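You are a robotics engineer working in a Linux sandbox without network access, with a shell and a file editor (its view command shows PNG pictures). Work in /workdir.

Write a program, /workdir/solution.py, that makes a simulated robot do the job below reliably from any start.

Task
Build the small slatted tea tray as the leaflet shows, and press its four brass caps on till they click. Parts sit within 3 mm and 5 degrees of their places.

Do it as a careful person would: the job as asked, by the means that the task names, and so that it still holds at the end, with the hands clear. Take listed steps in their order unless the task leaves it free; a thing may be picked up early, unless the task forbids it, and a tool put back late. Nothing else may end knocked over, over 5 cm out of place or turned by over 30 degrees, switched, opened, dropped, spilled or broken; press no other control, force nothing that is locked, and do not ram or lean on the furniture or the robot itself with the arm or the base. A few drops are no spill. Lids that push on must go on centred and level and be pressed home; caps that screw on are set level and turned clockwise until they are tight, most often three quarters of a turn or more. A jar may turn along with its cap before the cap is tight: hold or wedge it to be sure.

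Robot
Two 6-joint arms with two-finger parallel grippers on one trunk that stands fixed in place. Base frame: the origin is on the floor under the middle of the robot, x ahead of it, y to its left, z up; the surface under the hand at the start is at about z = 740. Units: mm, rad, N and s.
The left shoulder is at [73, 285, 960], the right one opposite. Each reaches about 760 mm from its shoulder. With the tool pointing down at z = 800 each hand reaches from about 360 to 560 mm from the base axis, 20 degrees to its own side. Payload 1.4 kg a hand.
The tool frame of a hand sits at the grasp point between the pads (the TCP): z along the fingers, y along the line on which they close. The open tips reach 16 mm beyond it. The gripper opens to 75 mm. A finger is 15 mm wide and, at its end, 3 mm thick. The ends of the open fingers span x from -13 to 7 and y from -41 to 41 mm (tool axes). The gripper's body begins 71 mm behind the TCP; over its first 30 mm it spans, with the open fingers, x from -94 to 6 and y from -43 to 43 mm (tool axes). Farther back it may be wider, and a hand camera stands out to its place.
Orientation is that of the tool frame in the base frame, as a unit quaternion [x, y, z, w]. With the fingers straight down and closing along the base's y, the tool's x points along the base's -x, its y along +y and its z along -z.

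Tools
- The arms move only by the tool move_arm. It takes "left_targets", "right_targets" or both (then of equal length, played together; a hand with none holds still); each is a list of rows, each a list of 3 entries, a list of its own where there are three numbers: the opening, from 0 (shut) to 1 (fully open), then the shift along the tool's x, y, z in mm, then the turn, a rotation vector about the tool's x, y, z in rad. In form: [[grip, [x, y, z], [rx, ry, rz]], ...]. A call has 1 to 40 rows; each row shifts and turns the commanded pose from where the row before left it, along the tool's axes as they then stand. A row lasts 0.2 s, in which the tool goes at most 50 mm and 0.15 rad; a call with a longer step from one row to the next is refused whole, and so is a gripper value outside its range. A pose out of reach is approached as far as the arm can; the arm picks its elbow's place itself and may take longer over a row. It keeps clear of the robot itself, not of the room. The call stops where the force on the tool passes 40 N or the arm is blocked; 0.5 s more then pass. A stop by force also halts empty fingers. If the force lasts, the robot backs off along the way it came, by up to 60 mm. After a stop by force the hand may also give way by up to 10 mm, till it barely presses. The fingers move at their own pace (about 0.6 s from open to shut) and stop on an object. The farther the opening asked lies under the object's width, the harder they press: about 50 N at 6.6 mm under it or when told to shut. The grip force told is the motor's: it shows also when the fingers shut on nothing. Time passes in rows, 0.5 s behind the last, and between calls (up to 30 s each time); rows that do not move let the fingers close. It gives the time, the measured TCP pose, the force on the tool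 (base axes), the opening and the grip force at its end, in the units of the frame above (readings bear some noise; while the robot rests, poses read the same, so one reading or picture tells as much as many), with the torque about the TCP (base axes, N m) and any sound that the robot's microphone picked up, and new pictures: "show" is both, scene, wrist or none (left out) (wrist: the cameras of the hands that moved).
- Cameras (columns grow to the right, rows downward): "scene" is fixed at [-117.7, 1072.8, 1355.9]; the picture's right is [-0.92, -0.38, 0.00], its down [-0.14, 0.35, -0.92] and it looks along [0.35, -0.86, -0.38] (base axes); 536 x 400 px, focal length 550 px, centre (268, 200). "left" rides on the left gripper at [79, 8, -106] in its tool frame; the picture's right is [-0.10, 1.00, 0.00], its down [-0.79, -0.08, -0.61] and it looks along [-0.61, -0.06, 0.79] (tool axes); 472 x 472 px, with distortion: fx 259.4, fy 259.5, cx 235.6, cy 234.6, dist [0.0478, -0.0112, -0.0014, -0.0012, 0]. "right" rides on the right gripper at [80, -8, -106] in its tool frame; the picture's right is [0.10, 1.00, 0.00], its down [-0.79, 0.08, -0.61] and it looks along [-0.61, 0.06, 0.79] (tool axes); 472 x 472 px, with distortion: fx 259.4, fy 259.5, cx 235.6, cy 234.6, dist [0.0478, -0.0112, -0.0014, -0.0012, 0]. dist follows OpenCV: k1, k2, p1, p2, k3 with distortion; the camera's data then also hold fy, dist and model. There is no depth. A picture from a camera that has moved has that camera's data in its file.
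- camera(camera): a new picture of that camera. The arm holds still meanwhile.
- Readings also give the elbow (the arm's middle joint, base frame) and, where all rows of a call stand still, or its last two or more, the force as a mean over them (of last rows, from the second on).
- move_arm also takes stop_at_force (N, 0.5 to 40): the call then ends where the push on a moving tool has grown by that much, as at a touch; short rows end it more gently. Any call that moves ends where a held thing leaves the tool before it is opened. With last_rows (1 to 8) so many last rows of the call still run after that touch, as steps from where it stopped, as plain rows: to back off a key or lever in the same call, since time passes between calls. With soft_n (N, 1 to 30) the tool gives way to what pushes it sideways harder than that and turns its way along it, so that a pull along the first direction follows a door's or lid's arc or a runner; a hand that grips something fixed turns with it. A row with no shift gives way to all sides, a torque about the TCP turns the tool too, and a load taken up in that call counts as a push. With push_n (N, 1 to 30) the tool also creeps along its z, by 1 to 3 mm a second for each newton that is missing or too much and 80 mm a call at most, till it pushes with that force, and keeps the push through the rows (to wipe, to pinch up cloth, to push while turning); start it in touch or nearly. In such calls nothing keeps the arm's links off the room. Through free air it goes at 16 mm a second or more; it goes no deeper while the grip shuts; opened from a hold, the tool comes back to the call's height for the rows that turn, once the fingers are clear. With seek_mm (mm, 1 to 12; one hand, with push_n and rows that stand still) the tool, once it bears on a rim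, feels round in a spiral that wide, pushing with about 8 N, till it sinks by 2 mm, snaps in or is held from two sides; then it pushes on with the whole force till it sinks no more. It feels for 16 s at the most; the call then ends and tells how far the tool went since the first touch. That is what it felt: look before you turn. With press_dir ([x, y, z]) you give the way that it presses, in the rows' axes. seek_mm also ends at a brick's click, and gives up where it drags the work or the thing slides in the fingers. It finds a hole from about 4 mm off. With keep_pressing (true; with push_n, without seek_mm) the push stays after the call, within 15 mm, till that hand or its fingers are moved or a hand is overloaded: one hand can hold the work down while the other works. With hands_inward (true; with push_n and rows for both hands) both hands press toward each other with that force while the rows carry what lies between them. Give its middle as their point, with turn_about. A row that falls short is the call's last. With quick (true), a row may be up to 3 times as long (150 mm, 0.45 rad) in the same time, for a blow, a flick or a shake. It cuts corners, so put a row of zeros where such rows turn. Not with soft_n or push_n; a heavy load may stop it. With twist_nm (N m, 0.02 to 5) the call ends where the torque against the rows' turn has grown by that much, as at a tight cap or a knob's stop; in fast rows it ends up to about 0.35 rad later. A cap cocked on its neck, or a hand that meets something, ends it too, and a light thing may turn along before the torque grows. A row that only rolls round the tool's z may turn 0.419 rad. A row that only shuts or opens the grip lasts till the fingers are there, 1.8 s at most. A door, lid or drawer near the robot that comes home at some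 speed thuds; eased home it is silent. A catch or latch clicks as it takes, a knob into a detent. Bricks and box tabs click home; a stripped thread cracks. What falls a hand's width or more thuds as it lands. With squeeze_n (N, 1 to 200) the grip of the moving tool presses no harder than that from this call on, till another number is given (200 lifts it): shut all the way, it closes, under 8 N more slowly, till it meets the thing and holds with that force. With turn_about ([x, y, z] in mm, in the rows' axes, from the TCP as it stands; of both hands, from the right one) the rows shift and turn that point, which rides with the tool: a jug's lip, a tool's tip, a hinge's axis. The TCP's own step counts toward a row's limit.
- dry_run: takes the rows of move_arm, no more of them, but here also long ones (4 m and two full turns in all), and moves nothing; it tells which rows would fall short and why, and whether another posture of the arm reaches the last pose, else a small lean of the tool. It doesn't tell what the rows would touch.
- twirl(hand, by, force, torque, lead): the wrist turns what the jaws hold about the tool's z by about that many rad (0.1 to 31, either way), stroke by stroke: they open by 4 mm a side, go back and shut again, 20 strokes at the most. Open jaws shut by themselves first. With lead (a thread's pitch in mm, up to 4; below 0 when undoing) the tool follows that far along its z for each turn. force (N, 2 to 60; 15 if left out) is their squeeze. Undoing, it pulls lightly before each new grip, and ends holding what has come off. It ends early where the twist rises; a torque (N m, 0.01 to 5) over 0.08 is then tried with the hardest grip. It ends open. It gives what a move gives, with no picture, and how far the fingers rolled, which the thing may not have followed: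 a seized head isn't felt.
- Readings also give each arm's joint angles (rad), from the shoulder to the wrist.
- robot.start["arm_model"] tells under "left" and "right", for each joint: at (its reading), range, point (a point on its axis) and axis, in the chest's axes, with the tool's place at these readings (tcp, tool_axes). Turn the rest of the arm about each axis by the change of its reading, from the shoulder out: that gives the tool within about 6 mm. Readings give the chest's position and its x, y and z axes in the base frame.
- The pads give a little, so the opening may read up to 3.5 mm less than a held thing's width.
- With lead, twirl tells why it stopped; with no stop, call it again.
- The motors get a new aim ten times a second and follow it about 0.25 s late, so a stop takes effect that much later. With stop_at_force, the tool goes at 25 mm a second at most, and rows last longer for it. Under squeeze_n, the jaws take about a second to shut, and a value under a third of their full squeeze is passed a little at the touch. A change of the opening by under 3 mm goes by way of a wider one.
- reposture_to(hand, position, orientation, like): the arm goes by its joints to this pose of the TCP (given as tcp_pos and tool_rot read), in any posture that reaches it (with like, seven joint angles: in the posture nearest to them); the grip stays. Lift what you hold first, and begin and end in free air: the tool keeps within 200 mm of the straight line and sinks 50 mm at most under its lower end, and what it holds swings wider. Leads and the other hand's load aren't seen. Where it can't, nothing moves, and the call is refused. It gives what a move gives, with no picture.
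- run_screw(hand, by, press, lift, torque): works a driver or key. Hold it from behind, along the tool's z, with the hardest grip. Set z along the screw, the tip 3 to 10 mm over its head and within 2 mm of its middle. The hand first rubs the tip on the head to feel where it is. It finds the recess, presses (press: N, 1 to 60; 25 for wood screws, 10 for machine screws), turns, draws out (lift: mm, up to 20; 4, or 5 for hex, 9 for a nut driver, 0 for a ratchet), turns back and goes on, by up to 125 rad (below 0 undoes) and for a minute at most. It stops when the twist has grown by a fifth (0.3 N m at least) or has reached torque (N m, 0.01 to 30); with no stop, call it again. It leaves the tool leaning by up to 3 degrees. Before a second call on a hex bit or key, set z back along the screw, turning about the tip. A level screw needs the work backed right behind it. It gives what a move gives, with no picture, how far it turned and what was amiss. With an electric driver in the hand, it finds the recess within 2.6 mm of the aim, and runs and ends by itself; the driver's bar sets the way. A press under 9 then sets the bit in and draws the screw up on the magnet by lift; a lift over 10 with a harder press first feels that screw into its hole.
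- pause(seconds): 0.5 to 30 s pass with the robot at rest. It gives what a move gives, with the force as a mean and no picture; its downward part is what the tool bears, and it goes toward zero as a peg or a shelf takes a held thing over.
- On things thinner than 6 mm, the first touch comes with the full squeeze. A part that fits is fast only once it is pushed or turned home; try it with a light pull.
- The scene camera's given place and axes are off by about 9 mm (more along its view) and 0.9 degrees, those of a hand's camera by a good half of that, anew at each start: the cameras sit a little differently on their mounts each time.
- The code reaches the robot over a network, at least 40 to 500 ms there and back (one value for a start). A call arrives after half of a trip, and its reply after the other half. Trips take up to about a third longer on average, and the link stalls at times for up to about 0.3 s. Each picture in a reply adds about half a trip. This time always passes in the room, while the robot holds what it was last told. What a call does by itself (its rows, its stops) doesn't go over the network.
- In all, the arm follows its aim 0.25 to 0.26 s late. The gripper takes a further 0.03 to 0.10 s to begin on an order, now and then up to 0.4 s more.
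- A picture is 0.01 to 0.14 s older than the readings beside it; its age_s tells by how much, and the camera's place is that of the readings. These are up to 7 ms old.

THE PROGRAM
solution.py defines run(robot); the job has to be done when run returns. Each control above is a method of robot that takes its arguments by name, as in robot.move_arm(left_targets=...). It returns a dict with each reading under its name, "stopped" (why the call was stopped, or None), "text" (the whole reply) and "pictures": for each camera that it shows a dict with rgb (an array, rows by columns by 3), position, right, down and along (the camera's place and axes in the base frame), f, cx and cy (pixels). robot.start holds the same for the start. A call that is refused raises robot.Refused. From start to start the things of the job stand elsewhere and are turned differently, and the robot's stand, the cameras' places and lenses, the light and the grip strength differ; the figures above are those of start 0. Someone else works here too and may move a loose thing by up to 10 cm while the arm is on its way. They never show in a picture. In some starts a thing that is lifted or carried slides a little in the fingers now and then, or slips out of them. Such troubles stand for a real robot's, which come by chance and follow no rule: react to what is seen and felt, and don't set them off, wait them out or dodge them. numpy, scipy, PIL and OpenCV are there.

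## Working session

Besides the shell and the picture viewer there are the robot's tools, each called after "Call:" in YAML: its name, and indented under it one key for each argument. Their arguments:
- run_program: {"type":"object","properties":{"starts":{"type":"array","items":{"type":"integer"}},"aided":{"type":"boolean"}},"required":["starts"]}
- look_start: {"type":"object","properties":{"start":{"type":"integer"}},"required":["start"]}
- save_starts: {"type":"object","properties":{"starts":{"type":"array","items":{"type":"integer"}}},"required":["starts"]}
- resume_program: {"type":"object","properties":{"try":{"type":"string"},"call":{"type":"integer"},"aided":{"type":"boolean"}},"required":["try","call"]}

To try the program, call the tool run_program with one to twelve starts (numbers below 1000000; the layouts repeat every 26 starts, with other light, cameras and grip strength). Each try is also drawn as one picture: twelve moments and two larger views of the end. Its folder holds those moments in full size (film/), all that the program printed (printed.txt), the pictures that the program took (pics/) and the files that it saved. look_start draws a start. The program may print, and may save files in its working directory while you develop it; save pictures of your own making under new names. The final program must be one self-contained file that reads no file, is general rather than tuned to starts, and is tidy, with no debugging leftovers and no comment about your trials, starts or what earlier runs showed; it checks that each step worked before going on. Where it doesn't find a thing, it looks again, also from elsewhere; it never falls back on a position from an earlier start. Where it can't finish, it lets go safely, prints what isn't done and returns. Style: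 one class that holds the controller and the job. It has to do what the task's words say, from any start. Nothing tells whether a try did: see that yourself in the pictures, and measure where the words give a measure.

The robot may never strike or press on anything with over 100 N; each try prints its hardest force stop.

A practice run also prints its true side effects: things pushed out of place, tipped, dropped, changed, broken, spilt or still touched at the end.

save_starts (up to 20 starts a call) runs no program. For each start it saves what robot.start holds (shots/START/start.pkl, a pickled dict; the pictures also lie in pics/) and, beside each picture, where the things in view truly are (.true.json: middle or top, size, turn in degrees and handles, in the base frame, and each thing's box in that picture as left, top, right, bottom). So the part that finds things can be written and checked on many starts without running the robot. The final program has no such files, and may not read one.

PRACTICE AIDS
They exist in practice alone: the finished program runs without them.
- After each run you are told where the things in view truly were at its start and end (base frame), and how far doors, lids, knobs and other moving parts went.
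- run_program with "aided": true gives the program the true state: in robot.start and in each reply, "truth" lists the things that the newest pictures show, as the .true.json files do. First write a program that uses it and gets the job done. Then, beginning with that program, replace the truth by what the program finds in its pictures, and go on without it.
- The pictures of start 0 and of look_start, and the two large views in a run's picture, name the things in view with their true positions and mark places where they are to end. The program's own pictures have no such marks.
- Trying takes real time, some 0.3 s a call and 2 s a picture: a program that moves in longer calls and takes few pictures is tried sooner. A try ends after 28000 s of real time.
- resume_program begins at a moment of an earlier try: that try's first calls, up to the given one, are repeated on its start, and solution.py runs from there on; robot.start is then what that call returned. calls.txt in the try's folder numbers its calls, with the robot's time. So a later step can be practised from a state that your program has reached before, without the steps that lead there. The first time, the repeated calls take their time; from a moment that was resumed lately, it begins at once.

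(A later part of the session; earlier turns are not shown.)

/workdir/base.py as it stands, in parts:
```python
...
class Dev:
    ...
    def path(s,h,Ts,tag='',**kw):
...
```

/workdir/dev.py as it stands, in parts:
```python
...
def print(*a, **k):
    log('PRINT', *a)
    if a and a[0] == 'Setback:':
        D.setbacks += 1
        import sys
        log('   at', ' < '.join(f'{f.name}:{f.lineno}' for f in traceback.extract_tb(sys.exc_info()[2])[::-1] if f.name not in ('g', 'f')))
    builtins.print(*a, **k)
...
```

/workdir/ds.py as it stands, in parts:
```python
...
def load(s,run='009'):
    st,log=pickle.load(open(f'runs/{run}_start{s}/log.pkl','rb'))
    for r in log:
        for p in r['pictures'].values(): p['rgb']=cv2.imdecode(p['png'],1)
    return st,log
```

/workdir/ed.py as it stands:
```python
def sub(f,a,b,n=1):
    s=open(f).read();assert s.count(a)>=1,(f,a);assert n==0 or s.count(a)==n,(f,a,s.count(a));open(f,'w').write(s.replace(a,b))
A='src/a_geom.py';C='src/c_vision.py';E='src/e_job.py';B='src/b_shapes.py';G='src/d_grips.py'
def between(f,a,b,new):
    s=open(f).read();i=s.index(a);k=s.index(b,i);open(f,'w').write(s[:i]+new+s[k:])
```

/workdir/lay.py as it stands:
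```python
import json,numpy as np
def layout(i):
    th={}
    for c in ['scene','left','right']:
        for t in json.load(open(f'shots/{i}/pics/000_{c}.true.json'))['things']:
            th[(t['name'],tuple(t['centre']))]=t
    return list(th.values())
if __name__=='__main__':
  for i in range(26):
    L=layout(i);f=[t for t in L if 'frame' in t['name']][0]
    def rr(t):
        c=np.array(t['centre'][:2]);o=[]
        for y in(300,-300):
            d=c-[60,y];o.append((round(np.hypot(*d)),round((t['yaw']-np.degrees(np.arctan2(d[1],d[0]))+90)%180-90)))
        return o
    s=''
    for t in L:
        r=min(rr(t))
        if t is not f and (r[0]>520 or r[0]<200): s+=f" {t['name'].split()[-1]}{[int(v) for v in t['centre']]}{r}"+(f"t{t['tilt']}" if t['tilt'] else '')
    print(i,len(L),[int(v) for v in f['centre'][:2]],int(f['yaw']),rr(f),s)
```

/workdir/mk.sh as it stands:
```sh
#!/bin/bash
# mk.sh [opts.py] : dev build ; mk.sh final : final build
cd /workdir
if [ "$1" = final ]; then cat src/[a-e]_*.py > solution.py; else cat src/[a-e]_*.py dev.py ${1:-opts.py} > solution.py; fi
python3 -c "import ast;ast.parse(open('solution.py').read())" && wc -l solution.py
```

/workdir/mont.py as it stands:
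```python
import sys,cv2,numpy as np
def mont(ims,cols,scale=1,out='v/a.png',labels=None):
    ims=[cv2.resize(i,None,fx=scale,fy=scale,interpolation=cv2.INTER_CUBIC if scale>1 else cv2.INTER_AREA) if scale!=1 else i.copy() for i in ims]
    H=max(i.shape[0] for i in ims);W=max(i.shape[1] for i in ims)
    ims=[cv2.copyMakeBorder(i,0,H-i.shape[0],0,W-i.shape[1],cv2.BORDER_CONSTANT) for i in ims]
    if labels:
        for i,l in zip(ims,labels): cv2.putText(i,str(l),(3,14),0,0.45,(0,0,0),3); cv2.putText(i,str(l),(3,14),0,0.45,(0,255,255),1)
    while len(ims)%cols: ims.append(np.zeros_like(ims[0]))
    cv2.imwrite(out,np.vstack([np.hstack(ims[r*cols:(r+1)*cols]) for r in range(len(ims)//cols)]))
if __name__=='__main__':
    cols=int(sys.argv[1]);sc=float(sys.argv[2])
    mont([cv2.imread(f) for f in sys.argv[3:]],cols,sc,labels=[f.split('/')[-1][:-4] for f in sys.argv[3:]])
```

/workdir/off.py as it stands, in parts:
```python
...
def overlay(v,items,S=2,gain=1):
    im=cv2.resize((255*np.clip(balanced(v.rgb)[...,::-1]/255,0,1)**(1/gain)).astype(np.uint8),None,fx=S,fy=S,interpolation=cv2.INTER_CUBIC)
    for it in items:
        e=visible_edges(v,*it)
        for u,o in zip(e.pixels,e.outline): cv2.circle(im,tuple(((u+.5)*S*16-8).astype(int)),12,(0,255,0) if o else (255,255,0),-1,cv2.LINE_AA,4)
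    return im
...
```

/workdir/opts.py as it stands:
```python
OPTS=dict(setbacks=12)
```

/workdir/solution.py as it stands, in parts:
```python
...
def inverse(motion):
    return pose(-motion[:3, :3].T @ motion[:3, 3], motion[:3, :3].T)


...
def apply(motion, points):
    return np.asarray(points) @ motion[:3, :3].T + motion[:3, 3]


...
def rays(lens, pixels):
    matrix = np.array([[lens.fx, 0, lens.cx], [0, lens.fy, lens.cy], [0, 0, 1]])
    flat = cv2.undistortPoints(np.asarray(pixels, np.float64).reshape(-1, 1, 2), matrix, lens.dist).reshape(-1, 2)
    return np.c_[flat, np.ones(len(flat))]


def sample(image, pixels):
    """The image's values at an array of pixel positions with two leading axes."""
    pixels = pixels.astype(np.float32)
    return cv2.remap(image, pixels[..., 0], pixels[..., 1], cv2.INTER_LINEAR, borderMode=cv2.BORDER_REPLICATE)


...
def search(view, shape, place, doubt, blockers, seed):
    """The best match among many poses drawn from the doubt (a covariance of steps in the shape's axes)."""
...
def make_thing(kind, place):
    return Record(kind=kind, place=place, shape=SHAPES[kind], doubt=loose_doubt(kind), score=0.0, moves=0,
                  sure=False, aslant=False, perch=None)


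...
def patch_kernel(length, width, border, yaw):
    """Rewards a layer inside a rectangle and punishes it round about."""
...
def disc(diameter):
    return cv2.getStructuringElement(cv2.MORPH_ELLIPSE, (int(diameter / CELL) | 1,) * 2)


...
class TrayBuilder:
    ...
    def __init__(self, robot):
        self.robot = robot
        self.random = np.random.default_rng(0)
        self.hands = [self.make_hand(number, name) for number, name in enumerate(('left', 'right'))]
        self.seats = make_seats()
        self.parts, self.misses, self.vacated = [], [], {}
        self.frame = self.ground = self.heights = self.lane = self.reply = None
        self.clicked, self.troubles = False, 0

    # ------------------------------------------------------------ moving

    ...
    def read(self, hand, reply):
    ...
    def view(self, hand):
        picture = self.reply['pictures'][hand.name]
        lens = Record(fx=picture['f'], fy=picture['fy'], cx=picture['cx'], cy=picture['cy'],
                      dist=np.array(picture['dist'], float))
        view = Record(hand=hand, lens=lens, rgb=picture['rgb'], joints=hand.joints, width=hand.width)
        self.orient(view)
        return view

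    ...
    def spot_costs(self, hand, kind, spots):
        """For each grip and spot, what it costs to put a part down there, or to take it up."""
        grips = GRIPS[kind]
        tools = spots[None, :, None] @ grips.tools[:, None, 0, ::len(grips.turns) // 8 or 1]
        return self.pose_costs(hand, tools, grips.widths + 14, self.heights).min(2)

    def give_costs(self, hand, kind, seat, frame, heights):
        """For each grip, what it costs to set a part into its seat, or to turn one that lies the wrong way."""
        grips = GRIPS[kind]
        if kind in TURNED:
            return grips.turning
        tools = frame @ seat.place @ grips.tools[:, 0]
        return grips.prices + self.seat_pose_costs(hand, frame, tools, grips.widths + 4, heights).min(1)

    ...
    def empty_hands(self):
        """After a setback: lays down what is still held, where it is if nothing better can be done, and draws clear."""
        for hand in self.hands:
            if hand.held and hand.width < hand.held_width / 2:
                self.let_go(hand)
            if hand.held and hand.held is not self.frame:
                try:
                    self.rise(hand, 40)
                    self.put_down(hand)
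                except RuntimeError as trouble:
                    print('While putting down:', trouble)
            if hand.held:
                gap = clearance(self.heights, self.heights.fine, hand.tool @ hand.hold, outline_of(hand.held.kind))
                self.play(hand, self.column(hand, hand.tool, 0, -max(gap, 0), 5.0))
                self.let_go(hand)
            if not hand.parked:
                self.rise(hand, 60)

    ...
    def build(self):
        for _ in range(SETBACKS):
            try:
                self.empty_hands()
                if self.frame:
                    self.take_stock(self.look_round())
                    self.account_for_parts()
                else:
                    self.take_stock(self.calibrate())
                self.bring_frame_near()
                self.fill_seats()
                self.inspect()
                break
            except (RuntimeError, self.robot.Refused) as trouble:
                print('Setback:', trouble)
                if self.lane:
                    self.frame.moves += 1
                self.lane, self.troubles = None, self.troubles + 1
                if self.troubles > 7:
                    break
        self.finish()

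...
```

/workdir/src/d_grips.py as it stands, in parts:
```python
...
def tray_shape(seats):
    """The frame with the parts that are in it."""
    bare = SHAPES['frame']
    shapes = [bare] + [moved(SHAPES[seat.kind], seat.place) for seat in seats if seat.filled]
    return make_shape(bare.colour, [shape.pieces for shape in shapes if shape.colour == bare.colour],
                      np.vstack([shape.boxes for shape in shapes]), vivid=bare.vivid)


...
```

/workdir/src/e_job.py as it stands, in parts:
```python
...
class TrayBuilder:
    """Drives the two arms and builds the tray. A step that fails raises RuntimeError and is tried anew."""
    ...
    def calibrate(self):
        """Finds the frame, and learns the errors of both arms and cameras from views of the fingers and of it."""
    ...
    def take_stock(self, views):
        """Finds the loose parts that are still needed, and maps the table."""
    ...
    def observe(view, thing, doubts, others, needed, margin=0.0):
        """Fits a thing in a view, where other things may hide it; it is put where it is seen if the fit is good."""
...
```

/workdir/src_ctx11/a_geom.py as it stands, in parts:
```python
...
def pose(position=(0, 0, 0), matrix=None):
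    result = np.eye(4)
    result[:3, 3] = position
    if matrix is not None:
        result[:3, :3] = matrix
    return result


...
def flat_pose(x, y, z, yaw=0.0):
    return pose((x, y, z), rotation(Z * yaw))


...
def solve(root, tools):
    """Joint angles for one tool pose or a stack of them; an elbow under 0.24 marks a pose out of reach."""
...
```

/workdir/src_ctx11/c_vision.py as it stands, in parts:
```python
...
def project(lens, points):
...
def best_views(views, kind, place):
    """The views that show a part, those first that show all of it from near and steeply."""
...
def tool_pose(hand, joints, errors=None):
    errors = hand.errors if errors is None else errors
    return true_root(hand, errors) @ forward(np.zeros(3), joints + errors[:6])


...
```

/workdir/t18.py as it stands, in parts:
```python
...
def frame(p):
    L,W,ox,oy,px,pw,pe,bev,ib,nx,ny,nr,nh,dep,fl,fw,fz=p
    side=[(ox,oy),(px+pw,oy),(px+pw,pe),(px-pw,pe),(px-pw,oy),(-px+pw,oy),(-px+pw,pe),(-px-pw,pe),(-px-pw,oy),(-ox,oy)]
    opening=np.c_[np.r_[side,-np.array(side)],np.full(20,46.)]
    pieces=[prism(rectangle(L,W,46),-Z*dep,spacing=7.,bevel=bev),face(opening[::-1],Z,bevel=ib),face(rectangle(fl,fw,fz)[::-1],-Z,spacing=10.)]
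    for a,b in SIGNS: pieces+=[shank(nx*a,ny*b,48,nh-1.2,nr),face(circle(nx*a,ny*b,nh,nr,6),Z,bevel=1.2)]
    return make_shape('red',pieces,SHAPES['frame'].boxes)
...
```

```bash
cd /workdir && ./mk.sh final && (python3 -m pyflakes solution.py 2>&1 | head -20); awk 'length>130{c++} length>140{d++} END{print c, d}' solution.py; python3 - <<'E'
import re,ast
s=open('solution.py').read();t=ast.parse(s)
names=[]
for n in t.body:
    if isinstance(n,(ast.FunctionDef,ast.ClassDef)): names.append(n.name)
    if isinstance(n,ast.ClassDef): names+=[m.name for m in n.body if isinstance(m,ast.FunctionDef)]
    if isinstance(n,ast.Assign):
        for x in ast.walk(n.targets[0]):
            if isinstance(x,ast.Name): names.append(x.id)
print([n for n in names if len(re.findall(r'\b'+n+r'\b',s))<2])
print([n.name for n in t.body if isinstance(n,ast.ClassDef)])
print([l.strip()[:150] for l in s.splitlines() if re.search(r'#|"""',l) and re.search(r'(?i)\b(trial|run \d|start \d|earlier|tuned|debug|test)',l)])
E
awk 'length>130{print FILENAME":"FNR": "length}' src/*.py
```

```text
2182 solution.py
python3.13: No module named pyflakes
5 
['rays', '__init__']
['TrayBuilder']
[]
src/c_vision.py:267: 132
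src/c_vision.py:414: 132
src/c_vision.py:445: 133
src/e_job.py:494: 133
src/e_job.py:864: 132
```

```bash
cd /workdir && grep -n -A9 "^def rays" src/*.py; sed -n '267p;414p;445p' src/c_vision.py; sed -n '494p;864p' src/e_job.py; grep -n "rays(" mock.py off.py dev.py world.py; sed -n '60,168p' src/a_geom.py
```

```text
src/c_vision.py:19:def rays(lens, pixels):
src/c_vision.py-20-    matrix = np.array([[lens.fx, 0, lens.cx], [0, lens.fy, lens.cy], [0, 0, 1]])
src/c_vision.py-21-    flat = cv2.undistortPoints(np.asarray(pixels, np.float64).reshape(-1, 1, 2), matrix, lens.dist).reshape(-1, 2)
src/c_vision.py-22-    return np.c_[flat, np.ones(len(flat))]
src/c_vision.py-23-
src/c_vision.py-24-
src/c_vision.py-25-def sample(image, pixels):
src/c_vision.py-26-    """The image's values at an array of pixel positions with two leading axes."""
src/c_vision.py-27-    pixels = pixels.astype(np.float32)
src/c_vision.py-28-    return cv2.remap(image, pixels[..., 0], pixels[..., 1], cv2.INTER_LINEAR, borderMode=cv2.BORDER_REPLICATE)
    points = apply(inverse(view.camera) @ thing.place, np.vstack([thing.shape.pieces[:, :3], *map(box_corners, thing.shape.boxes)]))
        score = cv2.filter2D(layer.astype(np.float32), -1, patch_kernel(length, width, border, yaw), borderType=cv2.BORDER_CONSTANT)
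    other = ground.table & ground.seen & (ground.layers['green'] < 0.5) & (cv2.dilate(ground.boards.astype(np.uint8), disc(20)) == 0)
        costs = [self.spot_costs(hand, kind, spots) + np.minimum(self.give_costs(hand, kind, seat, frame, self.heights), 40)[:, None]
        known = [make_thing('frame', frame)] + [make_thing(other.kind, frame @ other.place) for other in self.seats if other.filled]
def inverse(motion):
    return pose(-motion[:3, :3].T @ motion[:3, 3], motion[:3, :3].T)


def from_step(step):
    return pose(step[:3], rotation(step[3:]))


def to_step(motion):
    return np.r_[motion[:3, 3], rotation_vector(motion[:3, :3])]


def apply(motion, points):
    return np.asarray(points) @ motion[:3, :3].T + motion[:3, 3]


def riding(motions, points):
    """Where some points are under each of a stack of motions."""
    return np.swapaxes(motions[..., :3, :3] @ points.T + motions[..., :3, 3:], -1, -2)


def raised(motion, height):
    return motion + np.multiply.outer(height, pose(Z) - pose())


def heading(motion):
    return np.arctan2(motion[1, 0], motion[0, 0])


def between(start, end, count):
    """Evenly spaced poses from one level pose to another."""
    turn = heading(inverse(start) @ end)
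    return np.array([flat_pose(*(start[:3, 3] + share * (end[:3, 3] - start[:3, 3])), heading(start) + share * turn)
                     for share in np.linspace(0, 1, count)])


def unit(vectors):
    return vectors / np.maximum(np.linalg.norm(vectors, axis=-1, keepdims=True), 1e-9)


def tool_attitude(yaw, lean=0.0, side=0.0):
    """Fingers down with the camera behind them as seen along yaw; then leant forward and sideways."""
    return rotation(Z * yaw) @ DOWN @ rotation(X * side) @ rotation(-Y * lean)


# ---------------------------------------------------------------- the arm

# Joints, counted alike on both arms: turret, shoulder, elbow, pitch, swing, roll.
SHOULDER_OUT, UPPER_ARM, WRIST_LINK = 20.0, 264.0, 73.9
FOREARM, FOREARM_BEND = np.hypot(245.0, 60.0), np.arctan2(245.0, 60.0) - np.pi / 2
WRIST_TO_TCP = np.array([44.0, 0.0, 166.3])
JOINT_LOW = np.array([-1.9, -1.5, 0.45, -1.53, -1.53, -2.06])
JOINT_HIGH = np.array([1.9, 2.06, 2.5, 1.53, 1.53, 2.06])


def forward(root, joints):
    """The tool's pose for one set of joint angles or a stack of them."""
    turret, shoulder, elbow, pitch, swing, roll = np.moveaxis(joints, -1, 0)
    links = np.array([shoulder, shoulder + elbow + FOREARM_BEND, shoulder + elbow + pitch])
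    out, up = [np.tensordot((UPPER_ARM, FOREARM, WRIST_LINK), wave(links), 1) for wave in (np.sin, np.cos)]
    wrist = np.stack([(SHOULDER_OUT + out) * np.cos(turret), (SHOULDER_OUT + out) * np.sin(turret), up], -1)
    attitude = spin(Z, turret) @ spin(Y, links[2] - np.pi) @ spin(X, swing) @ spin(Z, roll) @ DOWN
    return poses(root + wrist + attitude @ WRIST_TO_TCP, attitude)


def solve(root, tools):
    """Joint angles for one tool pose or a stack of them; an elbow under 0.24 marks a pose out of reach."""
    attitude = tools[..., :3, :3]
    wrist = tools[..., :3, 3] - attitude @ WRIST_TO_TCP - root
    turret = np.arctan2(wrist[..., 1], wrist[..., 0])
    c, s = np.cos(turret)[..., None], np.sin(turret)[..., None]
    turned = attitude @ DOWN
    first, third = c * turned[..., 0, :] + s * turned[..., 1, :], turned[..., 2, :]
    second = c * turned[..., 1, :] - s * turned[..., 0, :]
    hand = np.arctan2(first[..., 2], third[..., 2]) + np.pi
    swing = -np.arcsin(np.clip(second[..., 2], -1, 1))
    roll = np.arctan2(second[..., 0], second[..., 1])
    out = np.hypot(wrist[..., 0], wrist[..., 1]) - SHOULDER_OUT - WRIST_LINK * np.sin(hand)
    up = wrist[..., 2] - WRIST_LINK * np.cos(hand)
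    cosine = (out ** 2 + up ** 2 - UPPER_ARM ** 2 - FOREARM ** 2) / (2 * UPPER_ARM * FOREARM)
    bend = np.arccos(np.clip(cosine, -1, 1)) - np.maximum(cosine - 1, 0)
    shoulder = np.arctan2(out, up) - np.arctan2(FOREARM * np.sin(bend), UPPER_ARM + FOREARM * np.cos(bend))
    elbow = bend - FOREARM_BEND
    return np.stack([turret, shoulder, elbow, hand - shoulder - elbow, swing, roll], -1)


def joint_room(joints):
    """How far the joint nearest to a limit still is from it."""
    return np.minimum(joints - JOINT_LOW, JOINT_HIGH - joints).min(-1)


def reachable(joints):
    """The nearest joint angles within the limits; an arm that would have to be longer points the same way."""
    short = max(JOINT_LOW[2] + 0.04 - joints[2], 0)
    return np.clip(joints + short * np.array([0, -0.49, 1, -0.51, 0, 0]), JOINT_LOW + 0.04, JOINT_HIGH - 0.04)


def paced(corners, stride=40.0):
    """Rows of joint angles along a path through corners: eased in and out, no faster than the arm follows calmly."""
    corners = np.array(corners)
    tools = [forward(np.zeros(3), joints) for joints in corners]
    steps = np.array([to_step(inverse(a) @ b) for a, b in zip(tools, tools[1:])])
    effort = np.max([np.abs(np.diff(corners, axis=0))[:, :4].max(1) / 0.1, np.linalg.norm(steps[:, :3], axis=1) / stride,
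                     np.linalg.norm(steps[:, 3:], axis=1) / 0.125], 0)
    marks = np.r_[0, np.cumsum(effort + 1e-6)]
    count = int(marks[-1] + 2.5)
    speeds = np.minimum(np.minimum(np.arange(count) + 1, count - np.arange(count)) / 2.5, 1)
    reached = np.cumsum(speeds) / speeds.sum() * marks[-1]
    return list(np.stack([np.interp(reached, marks, angles) for angles in corners.T], 1))
```

```bash
cd /workdir && cat > p5.py <<'E'
from ed import *
between(C,"def rays(lens","def sample(image","")
sub(C,"""    points = apply(inverse(view.camera) @ thing.place, np.vstack([thing.shape.pieces[:, :3], *map(box_corners, thing.shape.boxes)]))
""","""    points = np.vstack([thing.shape.pieces[:, :3], *map(box_corners, thing.shape.boxes)])
    points = apply(inverse(view.camera) @ thing.place, points)
""")
sub(C,"""        score = cv2.filter2D(layer.astype(np.float32), -1, patch_kernel(length, width, border, yaw), borderType=cv2.BORDER_CONSTANT)
""","""        kernel = patch_kernel(length, width, border, yaw)
        score = cv2.filter2D(layer.astype(np.float32), -1, kernel, borderType=cv2.BORDER_CONSTANT)
""")
sub(C,"""    other = ground.table & ground.seen & (ground.layers['green'] < 0.5) & (cv2.dilate(ground.boards.astype(np.uint8), disc(20)) == 0)
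""","""    other = ground.table & ground.seen & (ground.layers['green'] < 0.5)
    other &= cv2.dilate(ground.boards.astype(np.uint8), disc(20)) == 0
""")
sub(E,"""        costs = [self.spot_costs(hand, kind, spots) + np.minimum(self.give_costs(hand, kind, seat, frame, self.heights), 40)[:, None]
                 for hand in self.hands]
""","""        costs = [np.minimum(self.give_costs(hand, kind, seat, frame, self.heights), 40)[:, None]
                 + self.spot_costs(hand, kind, spots) for hand in self.hands]
""")
sub(E,"""        known = [make_thing('frame', frame)] + [make_thing(other.kind, frame @ other.place) for other in self.seats if other.filled]
        known += [part for part in self.parts if part.score > 0.85 and not part.aslant]
""","""        known = [make_thing('frame', frame)] + [part for part in self.parts if part.score > 0.85 and not part.aslant]
        known += [make_thing(other.kind, frame @ other.place) for other in self.seats if other.filled]
""")
sub(E,"""        self.clicked, self.troubles = False, 0
""","""        self.clicked, self.troubles = False, 0
        self.faults = RuntimeError, ValueError, IndexError, cv2.error, robot.Refused
""")
sub(E,"except (RuntimeError, self.robot.Refused) as trouble:","except self.faults as trouble:",2)
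sub(E,"except RuntimeError as trouble:","except self.faults as trouble:")
E
python3 p5.py
./mk.sh final && python3 -c "
import importlib.util,time
t=time.time();s=importlib.util.spec_from_file_location('s','solution.py');m=importlib.util.module_from_spec(s);s.loader.exec_module(m);print('ok',time.time()-t)" && cp solution.py final_v1.py
```

```text
2180 solution.py
ok 0.8020303249359131
```

Call:
run_program:
  starts: [41,30,38]

```text
start 41: the program ran to its end; ended at 1830 s after 578 calls; force stops 0; side effects: none; picture: runs/038_start41/film.png
truly, at the start (base frame, mm): tea tray frame middle [586.0, -85.0, 773.0], turned -95.0 degrees; small drip pan middle [593.0, -435.0, 759.0], turned -105.0 degrees; tray slat middle [365.0, 170.0, 755.0], turned -90.0 degrees; tray slat middle [408.0, 170.0, 755.0], turned -90.0 degrees; tray slat middle [451.0, 170.0, 755.0], turned -90.0 degrees; tray slat middle [494.0, 170.0, 755.0], turned -90.0 degrees; tray slat middle [537.0, 170.0, 755.0], turned -90.0 degrees; tray slat middle [580.0, 170.0, 755.0], turned -90.0 degrees; notched bearer middle [623.0, 170.0, 757.0], turned -90.0 degrees; end rail middle [483.0, -360.0, 754.0], turned -90.0 degrees; notched bearer middle [716.0, 256.0, 755.0], turned -9.0 degrees; end rail middle [411.0, -548.0, 746.0], turned 161.0 degrees; brass cap middle [380.0, 12.0, 747.0], turned 35.0 degrees; brass cap middle [418.0, -64.0, 747.0], turned -153.0 degrees; brass cap middle [388.0, -126.0, 747.0], turned 122.0 degrees; brass cap middle [458.0, -247.0, 755.0], turned 34.0 degrees
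truly, at the end (base frame, mm): tea tray frame middle [403.0, -70.0, 773.0], turned -91.0 degrees; small drip pan middle [403.0, -71.0, 759.0], turned -91.0 degrees; tray slat middle [455.0, -70.0, 779.0], turned -91.0 degrees; tray slat middle [372.0, -70.0, 779.0], turned -91.0 degrees; tray slat middle [413.0, -70.0, 779.0], turned -90.0 degrees; tray slat middle [351.0, -69.0, 779.0], turned -91.0 degrees; tray slat middle [435.0, -71.0, 779.0], turned -90.0 degrees; tray slat middle [393.0, -70.0, 779.0], turned -90.0 degrees; notched bearer middle [403.0, -10.0, 772.0], turned 179.0 degrees; end rail middle [402.0, -177.0, 792.0], turned 180.0 degrees; notched bearer middle [402.0, -130.0, 772.0], turned -1.0 degrees; end rail middle [405.0, 37.0, 792.0], turned 179.0 degrees; brass cap middle [456.0, 37.0, 805.0], turned 20.0 degrees; brass cap middle [352.0, 38.0, 805.0], turned 12.0 degrees; brass cap middle [454.0, -177.0, 805.0], turned 13.0 degrees; brass cap middle [350.0, -176.0, 805.0], turned -42.0 degrees
Setback: the cap is not where it was
The tray is built.

start 30: the program ran to its end; ended at 1798 s after 594 calls; force stops 0; side effects: none; picture: runs/038_start30/film.png
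truly, at the start (base frame, mm): tea tray frame middle [557.0, -50.0, 773.0], turned -14.0 degrees; small drip pan middle [667.0, -369.0, 759.0], turned -161.0 degrees; tray slat middle [323.0, 248.0, 747.0], turned -94.0 degrees; tray slat middle [408.0, 220.0, 755.0], turned -90.0 degrees; tray slat middle [451.0, 220.0, 755.0], turned -90.0 degrees; tray slat middle [494.0, 220.0, 755.0], turned -90.0 degrees; tray slat middle [537.0, 220.0, 755.0], turned -90.0 degrees; tray slat middle [580.0, 220.0, 755.0], turned -90.0 degrees; notched bearer middle [623.0, 220.0, 757.0], turned -90.0 degrees; end rail middle [481.0, -270.0, 754.0], turned 92.0 degrees; notched bearer middle [659.0, 297.0, 757.0], turned 79.0 degrees; end rail middle [386.0, -240.0, 754.0], turned 101.0 degrees; brass cap middle [320.0, -90.0, 747.0], turned -78.0 degrees; brass cap middle [530.0, -496.0, 747.0], turned -104.0 degrees; brass cap middle [361.0, -136.0, 747.0], turned 176.0 degrees; brass cap middle [385.0, -56.0, 747.0], turned 27.0 degrees
truly, at the end (base frame, mm): tea tray frame middle [438.0, -25.0, 773.0], turned -22.0 degrees; tray slat middle [435.0, -34.0, 779.0], turned 158.0 degrees; tray slat middle [450.0, 5.0, 779.0], turned -22.0 degrees; tray slat middle [427.0, -54.0, 779.0], turned 158.0 degrees; tray slat middle [419.0, -73.0, 779.0], turned -22.0 degrees; tray slat middle [458.0, 24.0, 779.0], turned 158.0 degrees; tray slat middle [442.0, -15.0, 779.0], turned -22.0 degrees; notched bearer middle [382.0, -2.0, 772.0], turned 68.0 degrees; end rail middle [537.0, -65.0, 792.0], turned 68.0 degrees; notched bearer middle [494.0, -47.0, 772.0], turned -112.0 degrees; end rail middle [339.0, 16.0, 792.0], turned 68.0 degrees; brass cap middle [358.0, 64.0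, 805.0], turned 125.0 degrees; brass cap middle [557.0, -17.0, 805.0], turned -80.0 degrees; brass cap middle [518.0, -113.0, 805.0], turned 94.0 degrees; brass cap middle [319.0, -33.0, 805.0], turned 131.0 degrees; checked towel middle [444.0, 600.0, 762.0], its own corners [[352.0, 699.0, 771.0], [352.0, 493.0, 774.0], [539.0, 506.0, 746.0], [550.0, 717.0, 746.0]], 36% lying open
Setback: the bearer does not go into its seat
The tray is built.

start 38: the program ran to its end; ended at 1642 s after 500 calls; force stops 0; side effects: none; picture: runs/038_start38/film.png
truly, at the start (base frame, mm): tea tray frame middle [371.0, -82.0, 773.0], turned 160.0 degrees; small drip pan middle [515.0, -426.0, 759.0], turned -4.0 degrees; tray slat middle [209.0, 249.0, 755.0], turned 93.0 degrees; tray slat middle [258.0, 170.0, 755.0], turned -90.0 degrees; tray slat middle [301.0, 170.0, 755.0], turned -90.0 degrees; tray slat middle [344.0, 170.0, 755.0], turned -90.0 degrees; tray slat middle [387.0, 170.0, 755.0], turned -90.0 degrees; tray slat middle [430.0, 170.0, 755.0], turned -90.0 degrees; notched bearer middle [564.0, 232.0, 755.0], turned 3.0 degrees; end rail middle [393.0, -318.0, 754.0], turned 171.0 degrees; notched bearer middle [516.0, 120.0, 757.0], turned -102.0 degrees; end rail middle [208.0, -498.0, 752.0], turned 61.0 degrees; brass cap middle [269.0, -311.0, 755.0], turned 39.0 degrees; brass cap middle [300.0, -491.0, 747.0], turned -166.0 degrees; brass cap middle [376.0, -412.0, 755.0], turned 16.0 degrees; brass cap middle [212.0, -190.0, 747.0], turned -162.0 degrees
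truly, at the end (base frame, mm): tea tray frame middle [371.0, -81.0, 773.0], turned 160.0 degrees; small drip pan middle [372.0, -80.0, 759.0], turned -20.0 degrees; tray slat middle [367.0, -89.0, 779.0], turned -20.0 degrees; tray slat middle [353.0, -129.0, 779.0], turned 160.0 degrees; tray slat middle [375.0, -70.0, 779.0], turned 160.0 degrees; tray slat middle [361.0, -110.0, 779.0], turned -20.0 degrees; tray slat middle [383.0, -50.0, 779.0], turned -20.0 degrees; tray slat middle [390.0, -31.0, 779.0], turned -20.0 degrees; notched bearer middle [428.0, -101.0, 772.0], turned -110.0 degrees; end rail middle [271.0, -44.0, 792.0], turned -110.0 degrees; end rail middle [471.0, -117.0, 792.0], turned -110.0 degrees; brass cap middle [489.0, -68.0, 805.0], turned -27.0 degrees; brass cap middle [253.0, -93.0, 805.0], turned -51.0 degrees; brass cap middle [454.0, -166.0, 805.0], turned -65.0 degrees; brass cap middle [288.0, 5.0, 805.0], turned 166.0 degrees; bamboo washing basket middle [400.0, 550.0, 777.0], turned -90.0 degrees
Setback: the cap is not where it was
Setback: no cap is in sight
The tray is built.
```

```bash
cd /workdir && ls runs/038_start38 runs/038_start38/film | tr '\n' ' '; cat > seq.py <<'E'
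# seq.py RUN from to [cols scale step] : montage of program pictures by call number
import sys,glob,os
from mont import mont
run,a,b=sys.argv[1],int(sys.argv[2]),int(sys.argv[3])
cols,scale,step=(int(sys.argv[4]),float(sys.argv[5]),int(sys.argv[6])) if len(sys.argv)>4 else (6,0.5,1)
fs=sorted([f for f in glob.glob(f'runs/{run}/pics/*.png') if a<=int(os.path.basename(f).split('_')[0])<=b],key=lambda f:int(os.path.basename(f).split('_')[0]))[::step]
os.system(f'python3 mont.py {cols} {scale} '+' '.join(fs))
E
ls runs/038_start38/pics | grep png | cut -d. -f1 | sed 's/_left/L/;s/_right/R/' | tr '\n' ' ' | cut -c700-1400; python3 seq.py 038_start38 350 460 10 0.33 1
```

```text
runs/038_start38: calls.txt film film.png pics printed.txt solution.py  runs/038_start38/film: 00_0s.png 01_51s.png 02_92s.png 03_156s.png 04_265s.png 05_376s.png 06_596s.png 07_779s.png 08_962s.png 09_1194s.png 10_1394s.png 11_1642s.png  348R 349R 350R 351R 352R 353R 356R 361R 362R 365R 371R 372R 373R 374R 376R 378R 381R 386R 387R 390R 397R 398R 399R 400R 401R 402R 403R 404R 405R 406R 409R 415R 416R 419R 427R 428R 429R 430R 432R 433R 436R 440R 441R 444R 451R 452R 453R 454R 456R 457R 459R 463R 464R 467R 473R 474R 475R 476R 477R 479R 481R 482R 483R 484R 485R 486R 487R 488R 489R 491L 492L 493L 494L 495L 496L 497L 499L 500L 501L 502L 503L 504L 506L 507L 508L 509L 510L 511L 512L 513L 515L 517R 518R 519R 520R 521R 522R 523R 524R 525R 526R 527R 528R 529R 530R 531R 533R 534R 535R 538R 542R 543R 546R 553R 554R 555R 556R 557R 558R 559R 
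```

View /workdir/v/a.png

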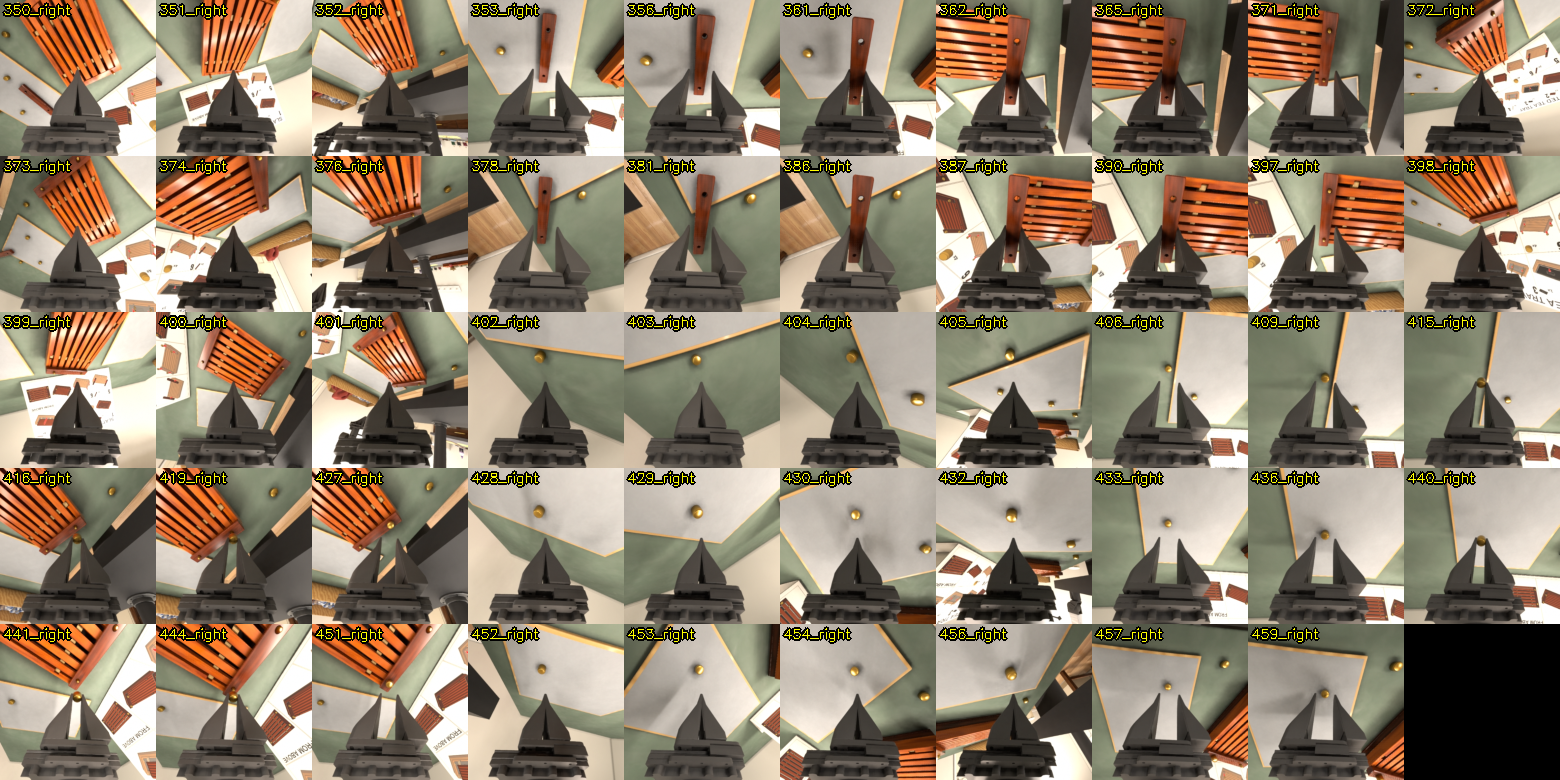

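```bash
cd /workdir && python3 seq.py 038_start38 474 538 11 0.3 1; sed -n '/^def make_thing/,/^def carry/p' src/c_vision.py >/dev/null; cat runs/038_start38/printed.txt
```

```text
Setback: the cap is not where it was
Setback: no cap is in sight
The tray is built.
```

View /workdir/v/a.png

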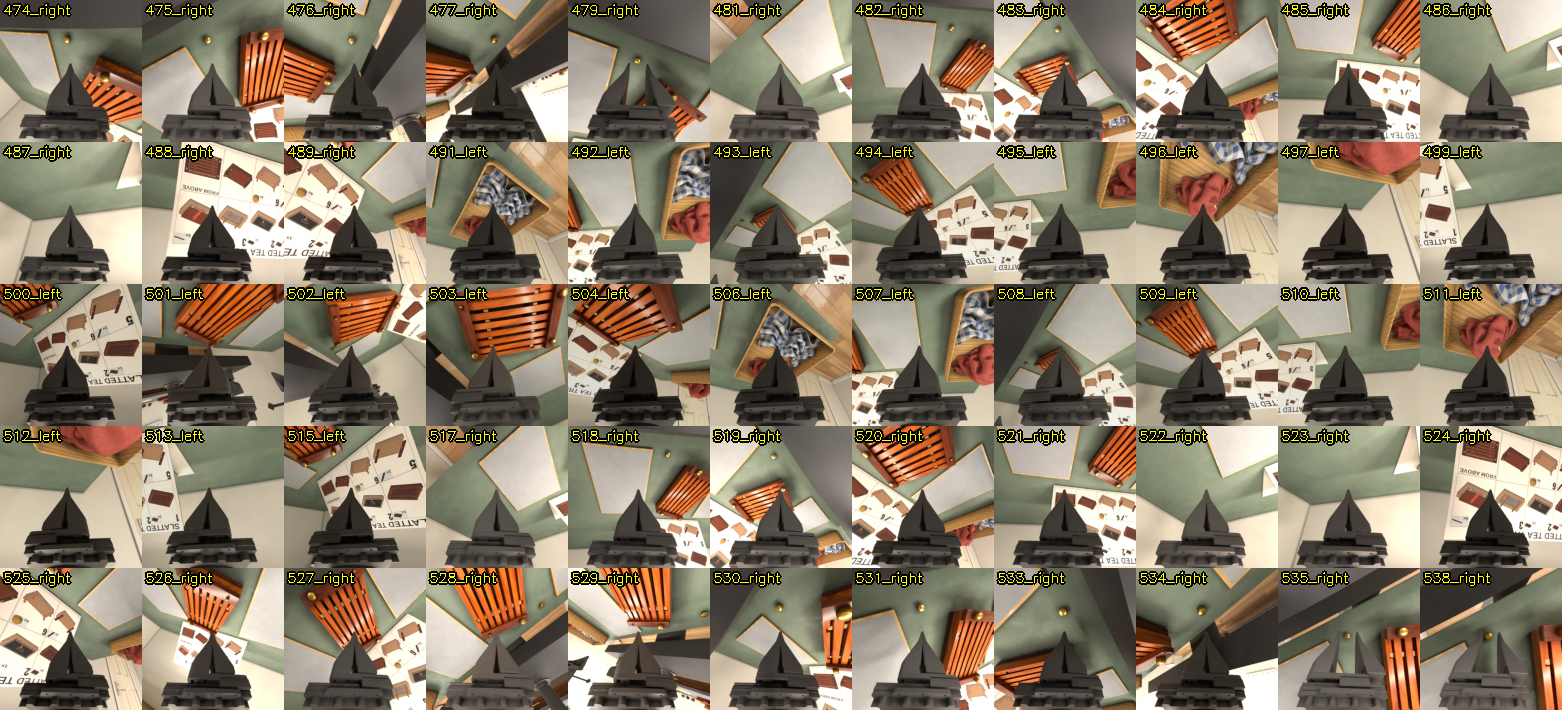

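```bash
cd /workdir && cat > rp.py <<'E'
# replay helpers for final-build runs: j,V=replay(run) ; V[n]() gives the view of picture n
exec(open('off.py').read())
import json,os
def replay(run,start):
    st=pickle.load(open(f'shots/{start%26}/start.pkl','rb'))
    def pic(f):
        d=json.load(open(f[:-4]+'.json'));d['rgb']=cv2.imread(f)[...,::-1].copy();return d
    fs=sorted([f for f in glob.glob(f'runs/{run}/pics/*.png') if 'scene' not in f and '/000' not in f],key=lambda f:int(os.path.basename(f).split('_')[0]))
    j=TrayBuilder(Record(start=st,Refused=KeyError)); queue=list(fs)
    def get(f,width):
        hand=j.hands['right' in os.path.basename(f)];p=pic(f)
        cam=pose(p['position'],np.array([p['right'],p['down'],p['along']]).T)
        u,_,w=np.linalg.svd(cam[:3,:3]);cam[:3,:3]=u@w
        hand.joints=hand.goal=solve(hand.root,cam@inverse(hand.given_mount));hand.width=width;hand.tool=tool_pose(hand,hand.joints)
        j.reply={'pictures':{hand.name:p}};v=j.view(hand);v.n=int(os.path.basename(f).split('_')[0]);return v
    j.play=lambda hand,path,look=False: get(queue.pop(0),hand.grip*75) if look else None
    j.route=lambda hand,end:[end,end]
    j.first=j.calibrate()
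    byn={int(os.path.basename(f).split('_')[0]):f for f in fs}
    return j,lambda n,width=0.0:get(byn[n],width),byn
E
cat > t61.py <<'E'
exec(open('rp.py').read())
j,V,byn=replay('038_start38',38)
print(j.frame.place[:3,3],[np.degrees(h.errors[3:6]) for h in j.hands])
ims=[]
for n,w in ((474,0),(475,0),(476,0),(477,0),(479,30),(482,0),(483,0),(518,0),(519,0),(535,30),(538,30)):
    v=V(n,w);cap=make_thing('cap',flat_pose(212,-190,740));d=cap.doubt
    f=j.observe(v,cap,(d,2*d),[],0.0)
    u=project(v.lens,apply(inverse(v.camera)@cap.place,[(0,0,7)]))[0].astype(int)*2
    print(n,round(f.merit,2),'sup',round(f.support,2),'n',round(f.seen),cap.place[:3,3].round(1),'col',round(3*f.merit-2*f.support,2))
    im=np.pad(overlay(v,[(cap.shape,f.place)]),((60,60),(60,60),(0,0)));ims.append(im[u[1]:u[1]+120,u[0]:u[0]+120])
cv2.imwrite('v/a.png',cv2.resize(np.hstack(ims),None,fx=1.15,fy=1.15))
j.frame.shape=tray_shape([Record(**{**vars(s),'filled':i<14}) for i,s in enumerate(j.seats)])
for s in j.seats[:14]: s.filled=True
ex=TrayBuilder.examine
def examine(s,views,thing,others):
    p=thing.place[:3,3]; ex(s,views,thing,others); print('  ',thing.kind,p.round(),thing.place[:3,3].round(),round(thing.score,2),[v.n for v in best_views(views,thing.kind,thing.place)[:2]])
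TrayBuilder.examine=examine
for a,b in ((481,500),(506,525)):
    j.take_stock([V(n) for n in byn if a<=n<=b]);print([(p.kind,round(p.score,2)) for p in j.parts])
E
time python3 t61.py
```

```text
[370.53 -82.53 739.92] [array([-2.57, -0.13,  0.43]), array([ 2.84,  1.68, -0.55])]
474 0.84 sup 0.8 n 19 [ 209.6 -193.6  740.4] col 0.93
475 0.67 sup 0.65 n 17 [ 209.  -194.4  739.5] col 0.72
476 0.6 sup 0.55 n 18 [ 211.1 -191.1  739.2] col 0.71
477 0.95 sup 0.92 n 19 [ 208.7 -191.3  740.1] col 1.0
479 0.53 sup 0.39 n 17 [ 209.  -194.2  739.4] col 0.79
482 0.62 sup 0.63 n 14 [ 210.8 -195.4  739. ] col 0.59
483 0.55 sup 0.5 n 13 [ 210.9 -192.8  739.9] col 0.65
518 0.64 sup 0.68 n 14 [ 210.2 -195.5  739. ] col 0.58
519 0.59 sup 0.58 n 13 [ 211.1 -193.3  739.8] col 0.61
535 0.76 sup 0.64 n 16 [ 208.6 -192.9  739.7] col 1.0
538 0.76 sup 0.64 n 17 [ 208.9 -192.9  739.5] col 1.0
   cap [ 210. -194.  744.] [ 211. -197.  743.] 0.54 [483, 482]
[('cap', np.float64(0.54))]
   cap [ 210. -194.  744.] [ 210. -196.  742.] 0.6 [519, 518]
[('cap', np.float64(0.6))]
real	0m10.101s
user	0m14.230s
sys	0m0.356s
```

View /workdir/v/a.png

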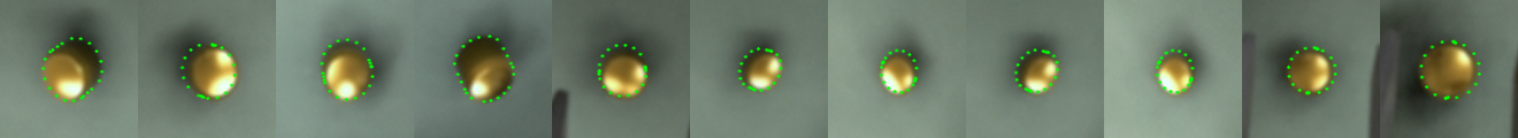

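```bash
cd /workdir && ls && cat mk.sh && grep -n "0\.52\|0\.45\|misses" src/e_job.py | head -40
```

```text
a.txt
allmock.sh
b.txt
base.py
boards_0.pkl
cal009.pkl
dev.py
dev_old.py
devbase.py
ds.py
e1.py
e2.py
e3.py
e4.py
e5.py
ed.py
ev.pkl
exp2.py
exp3.py
exp4.py
exp5.py
final_v1.py
fit0.py
fr.npy
held.pkl
kin.py
lay.py
lg.sh
m1.pkl
m1.py
m2.py
m3.py
m4.py
m5.py
m_a.txt
m_b.txt
meas.pkl
mem.txt
mk.sh
mock.py
mont.py
o1.py
o1.txt
o10.py
o2.py
o2.txt
o3.py
o4.py
o5.py
o6.py
o7.py
o8.py
o9.py
off.py
opts.py
p1.py
p2.py
p3.py
p4.py
p5.py
picks.pkl
pics
plot.py
plotlay.py
rp.py
runs
rv.py
seq.py
sg.pkl
shots
solution.py
src
src_ctx10
src_ctx11
src_ctx5
src_ctx6
src_ctx7
src_ctx8
src_ctx9
st1.py
start0
t1.py
t10.py
t11.py
t12.py
t13.py
t14.py
t15.py
t16.py
t17.py
t18.py
t19.py
t2.py
t20.py
t21.py
t22.py
t23.py
t24.py
t25.py
t26.py
t27.py
t28.py
t29.py
t3.py
t30.py
t31.py
t32.py
t33.py
t34.py
t35.py
t36.py
t37.py
t38.py
t39.py
t4.py
t40.py
t41.py
t42.py
t43.py
t44.py
t45.py
t46.py
t47.py
t48.py
t49.py
t5.py
t50.py
t51.py
t52.py
t53.py
t54.py
t55.py
t56.py
t57.py
t58.py
t59.py
t6.py
t60.py
t61.py
t7.py
t8.py
t9.py
v
vd.py
vis0.py
world.py
#!/bin/bash
# mk.sh [opts.py] : dev build ; mk.sh final : final build
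cd /workdir
if [ "$1" = final ]; then cat src/[a-e]_*.py > solution.py; else cat src/[a-e]_*.py dev.py ${1:-opts.py} > solution.py; fi
python3 -c "import ast;ast.parse(open('solution.py').read())" && wc -l solution.py
28:        self.parts, self.misses, self.vacated = [], [], {}
280:            attitude = tool_attitude(*self.random.uniform((bearing - 1.7, -0.3, -0.45), (bearing + 1.7, 0.55, 0.45)))
337:            part.score -= 0.1 * self.misses_at(part)
339:            if part.score > 0.45 and wanted[part.kind] and not any(overlap(part, other) for other in self.things()):
384:        found = self.observe(view, thing, doubts, self.things(thing), 0.62 if 'bearer' in thing.kind else 0.52)
386:            self.misses.append(thing)
407:        shares, needed = ((0, 0.3), 0.45) if plain_kind(part.kind) == 'cap' else ((0, 1, 5), 0.5)
430:    def misses_at(self, part):
432:        return sum(miss.kind == part.kind and overlap(part, miss) for miss in self.misses)
444:        costs += (4 if seat else 1) * ramp(joints[..., 2], 1.05, 0.45) ** 2
601:        for asked in (plan.width - 4.5, 0) if side > 0.2 else (0,):  # a slanting pad that misses sweeps the part along
605:                self.misses += [part] if part.perch is not None else []
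858:            seat.clicked = any(share > 0.45 for share in shown)
873:        elif stray.score > STRAY_SCORES[seat.kind] + 0.04 * self.misses_at(stray):
```

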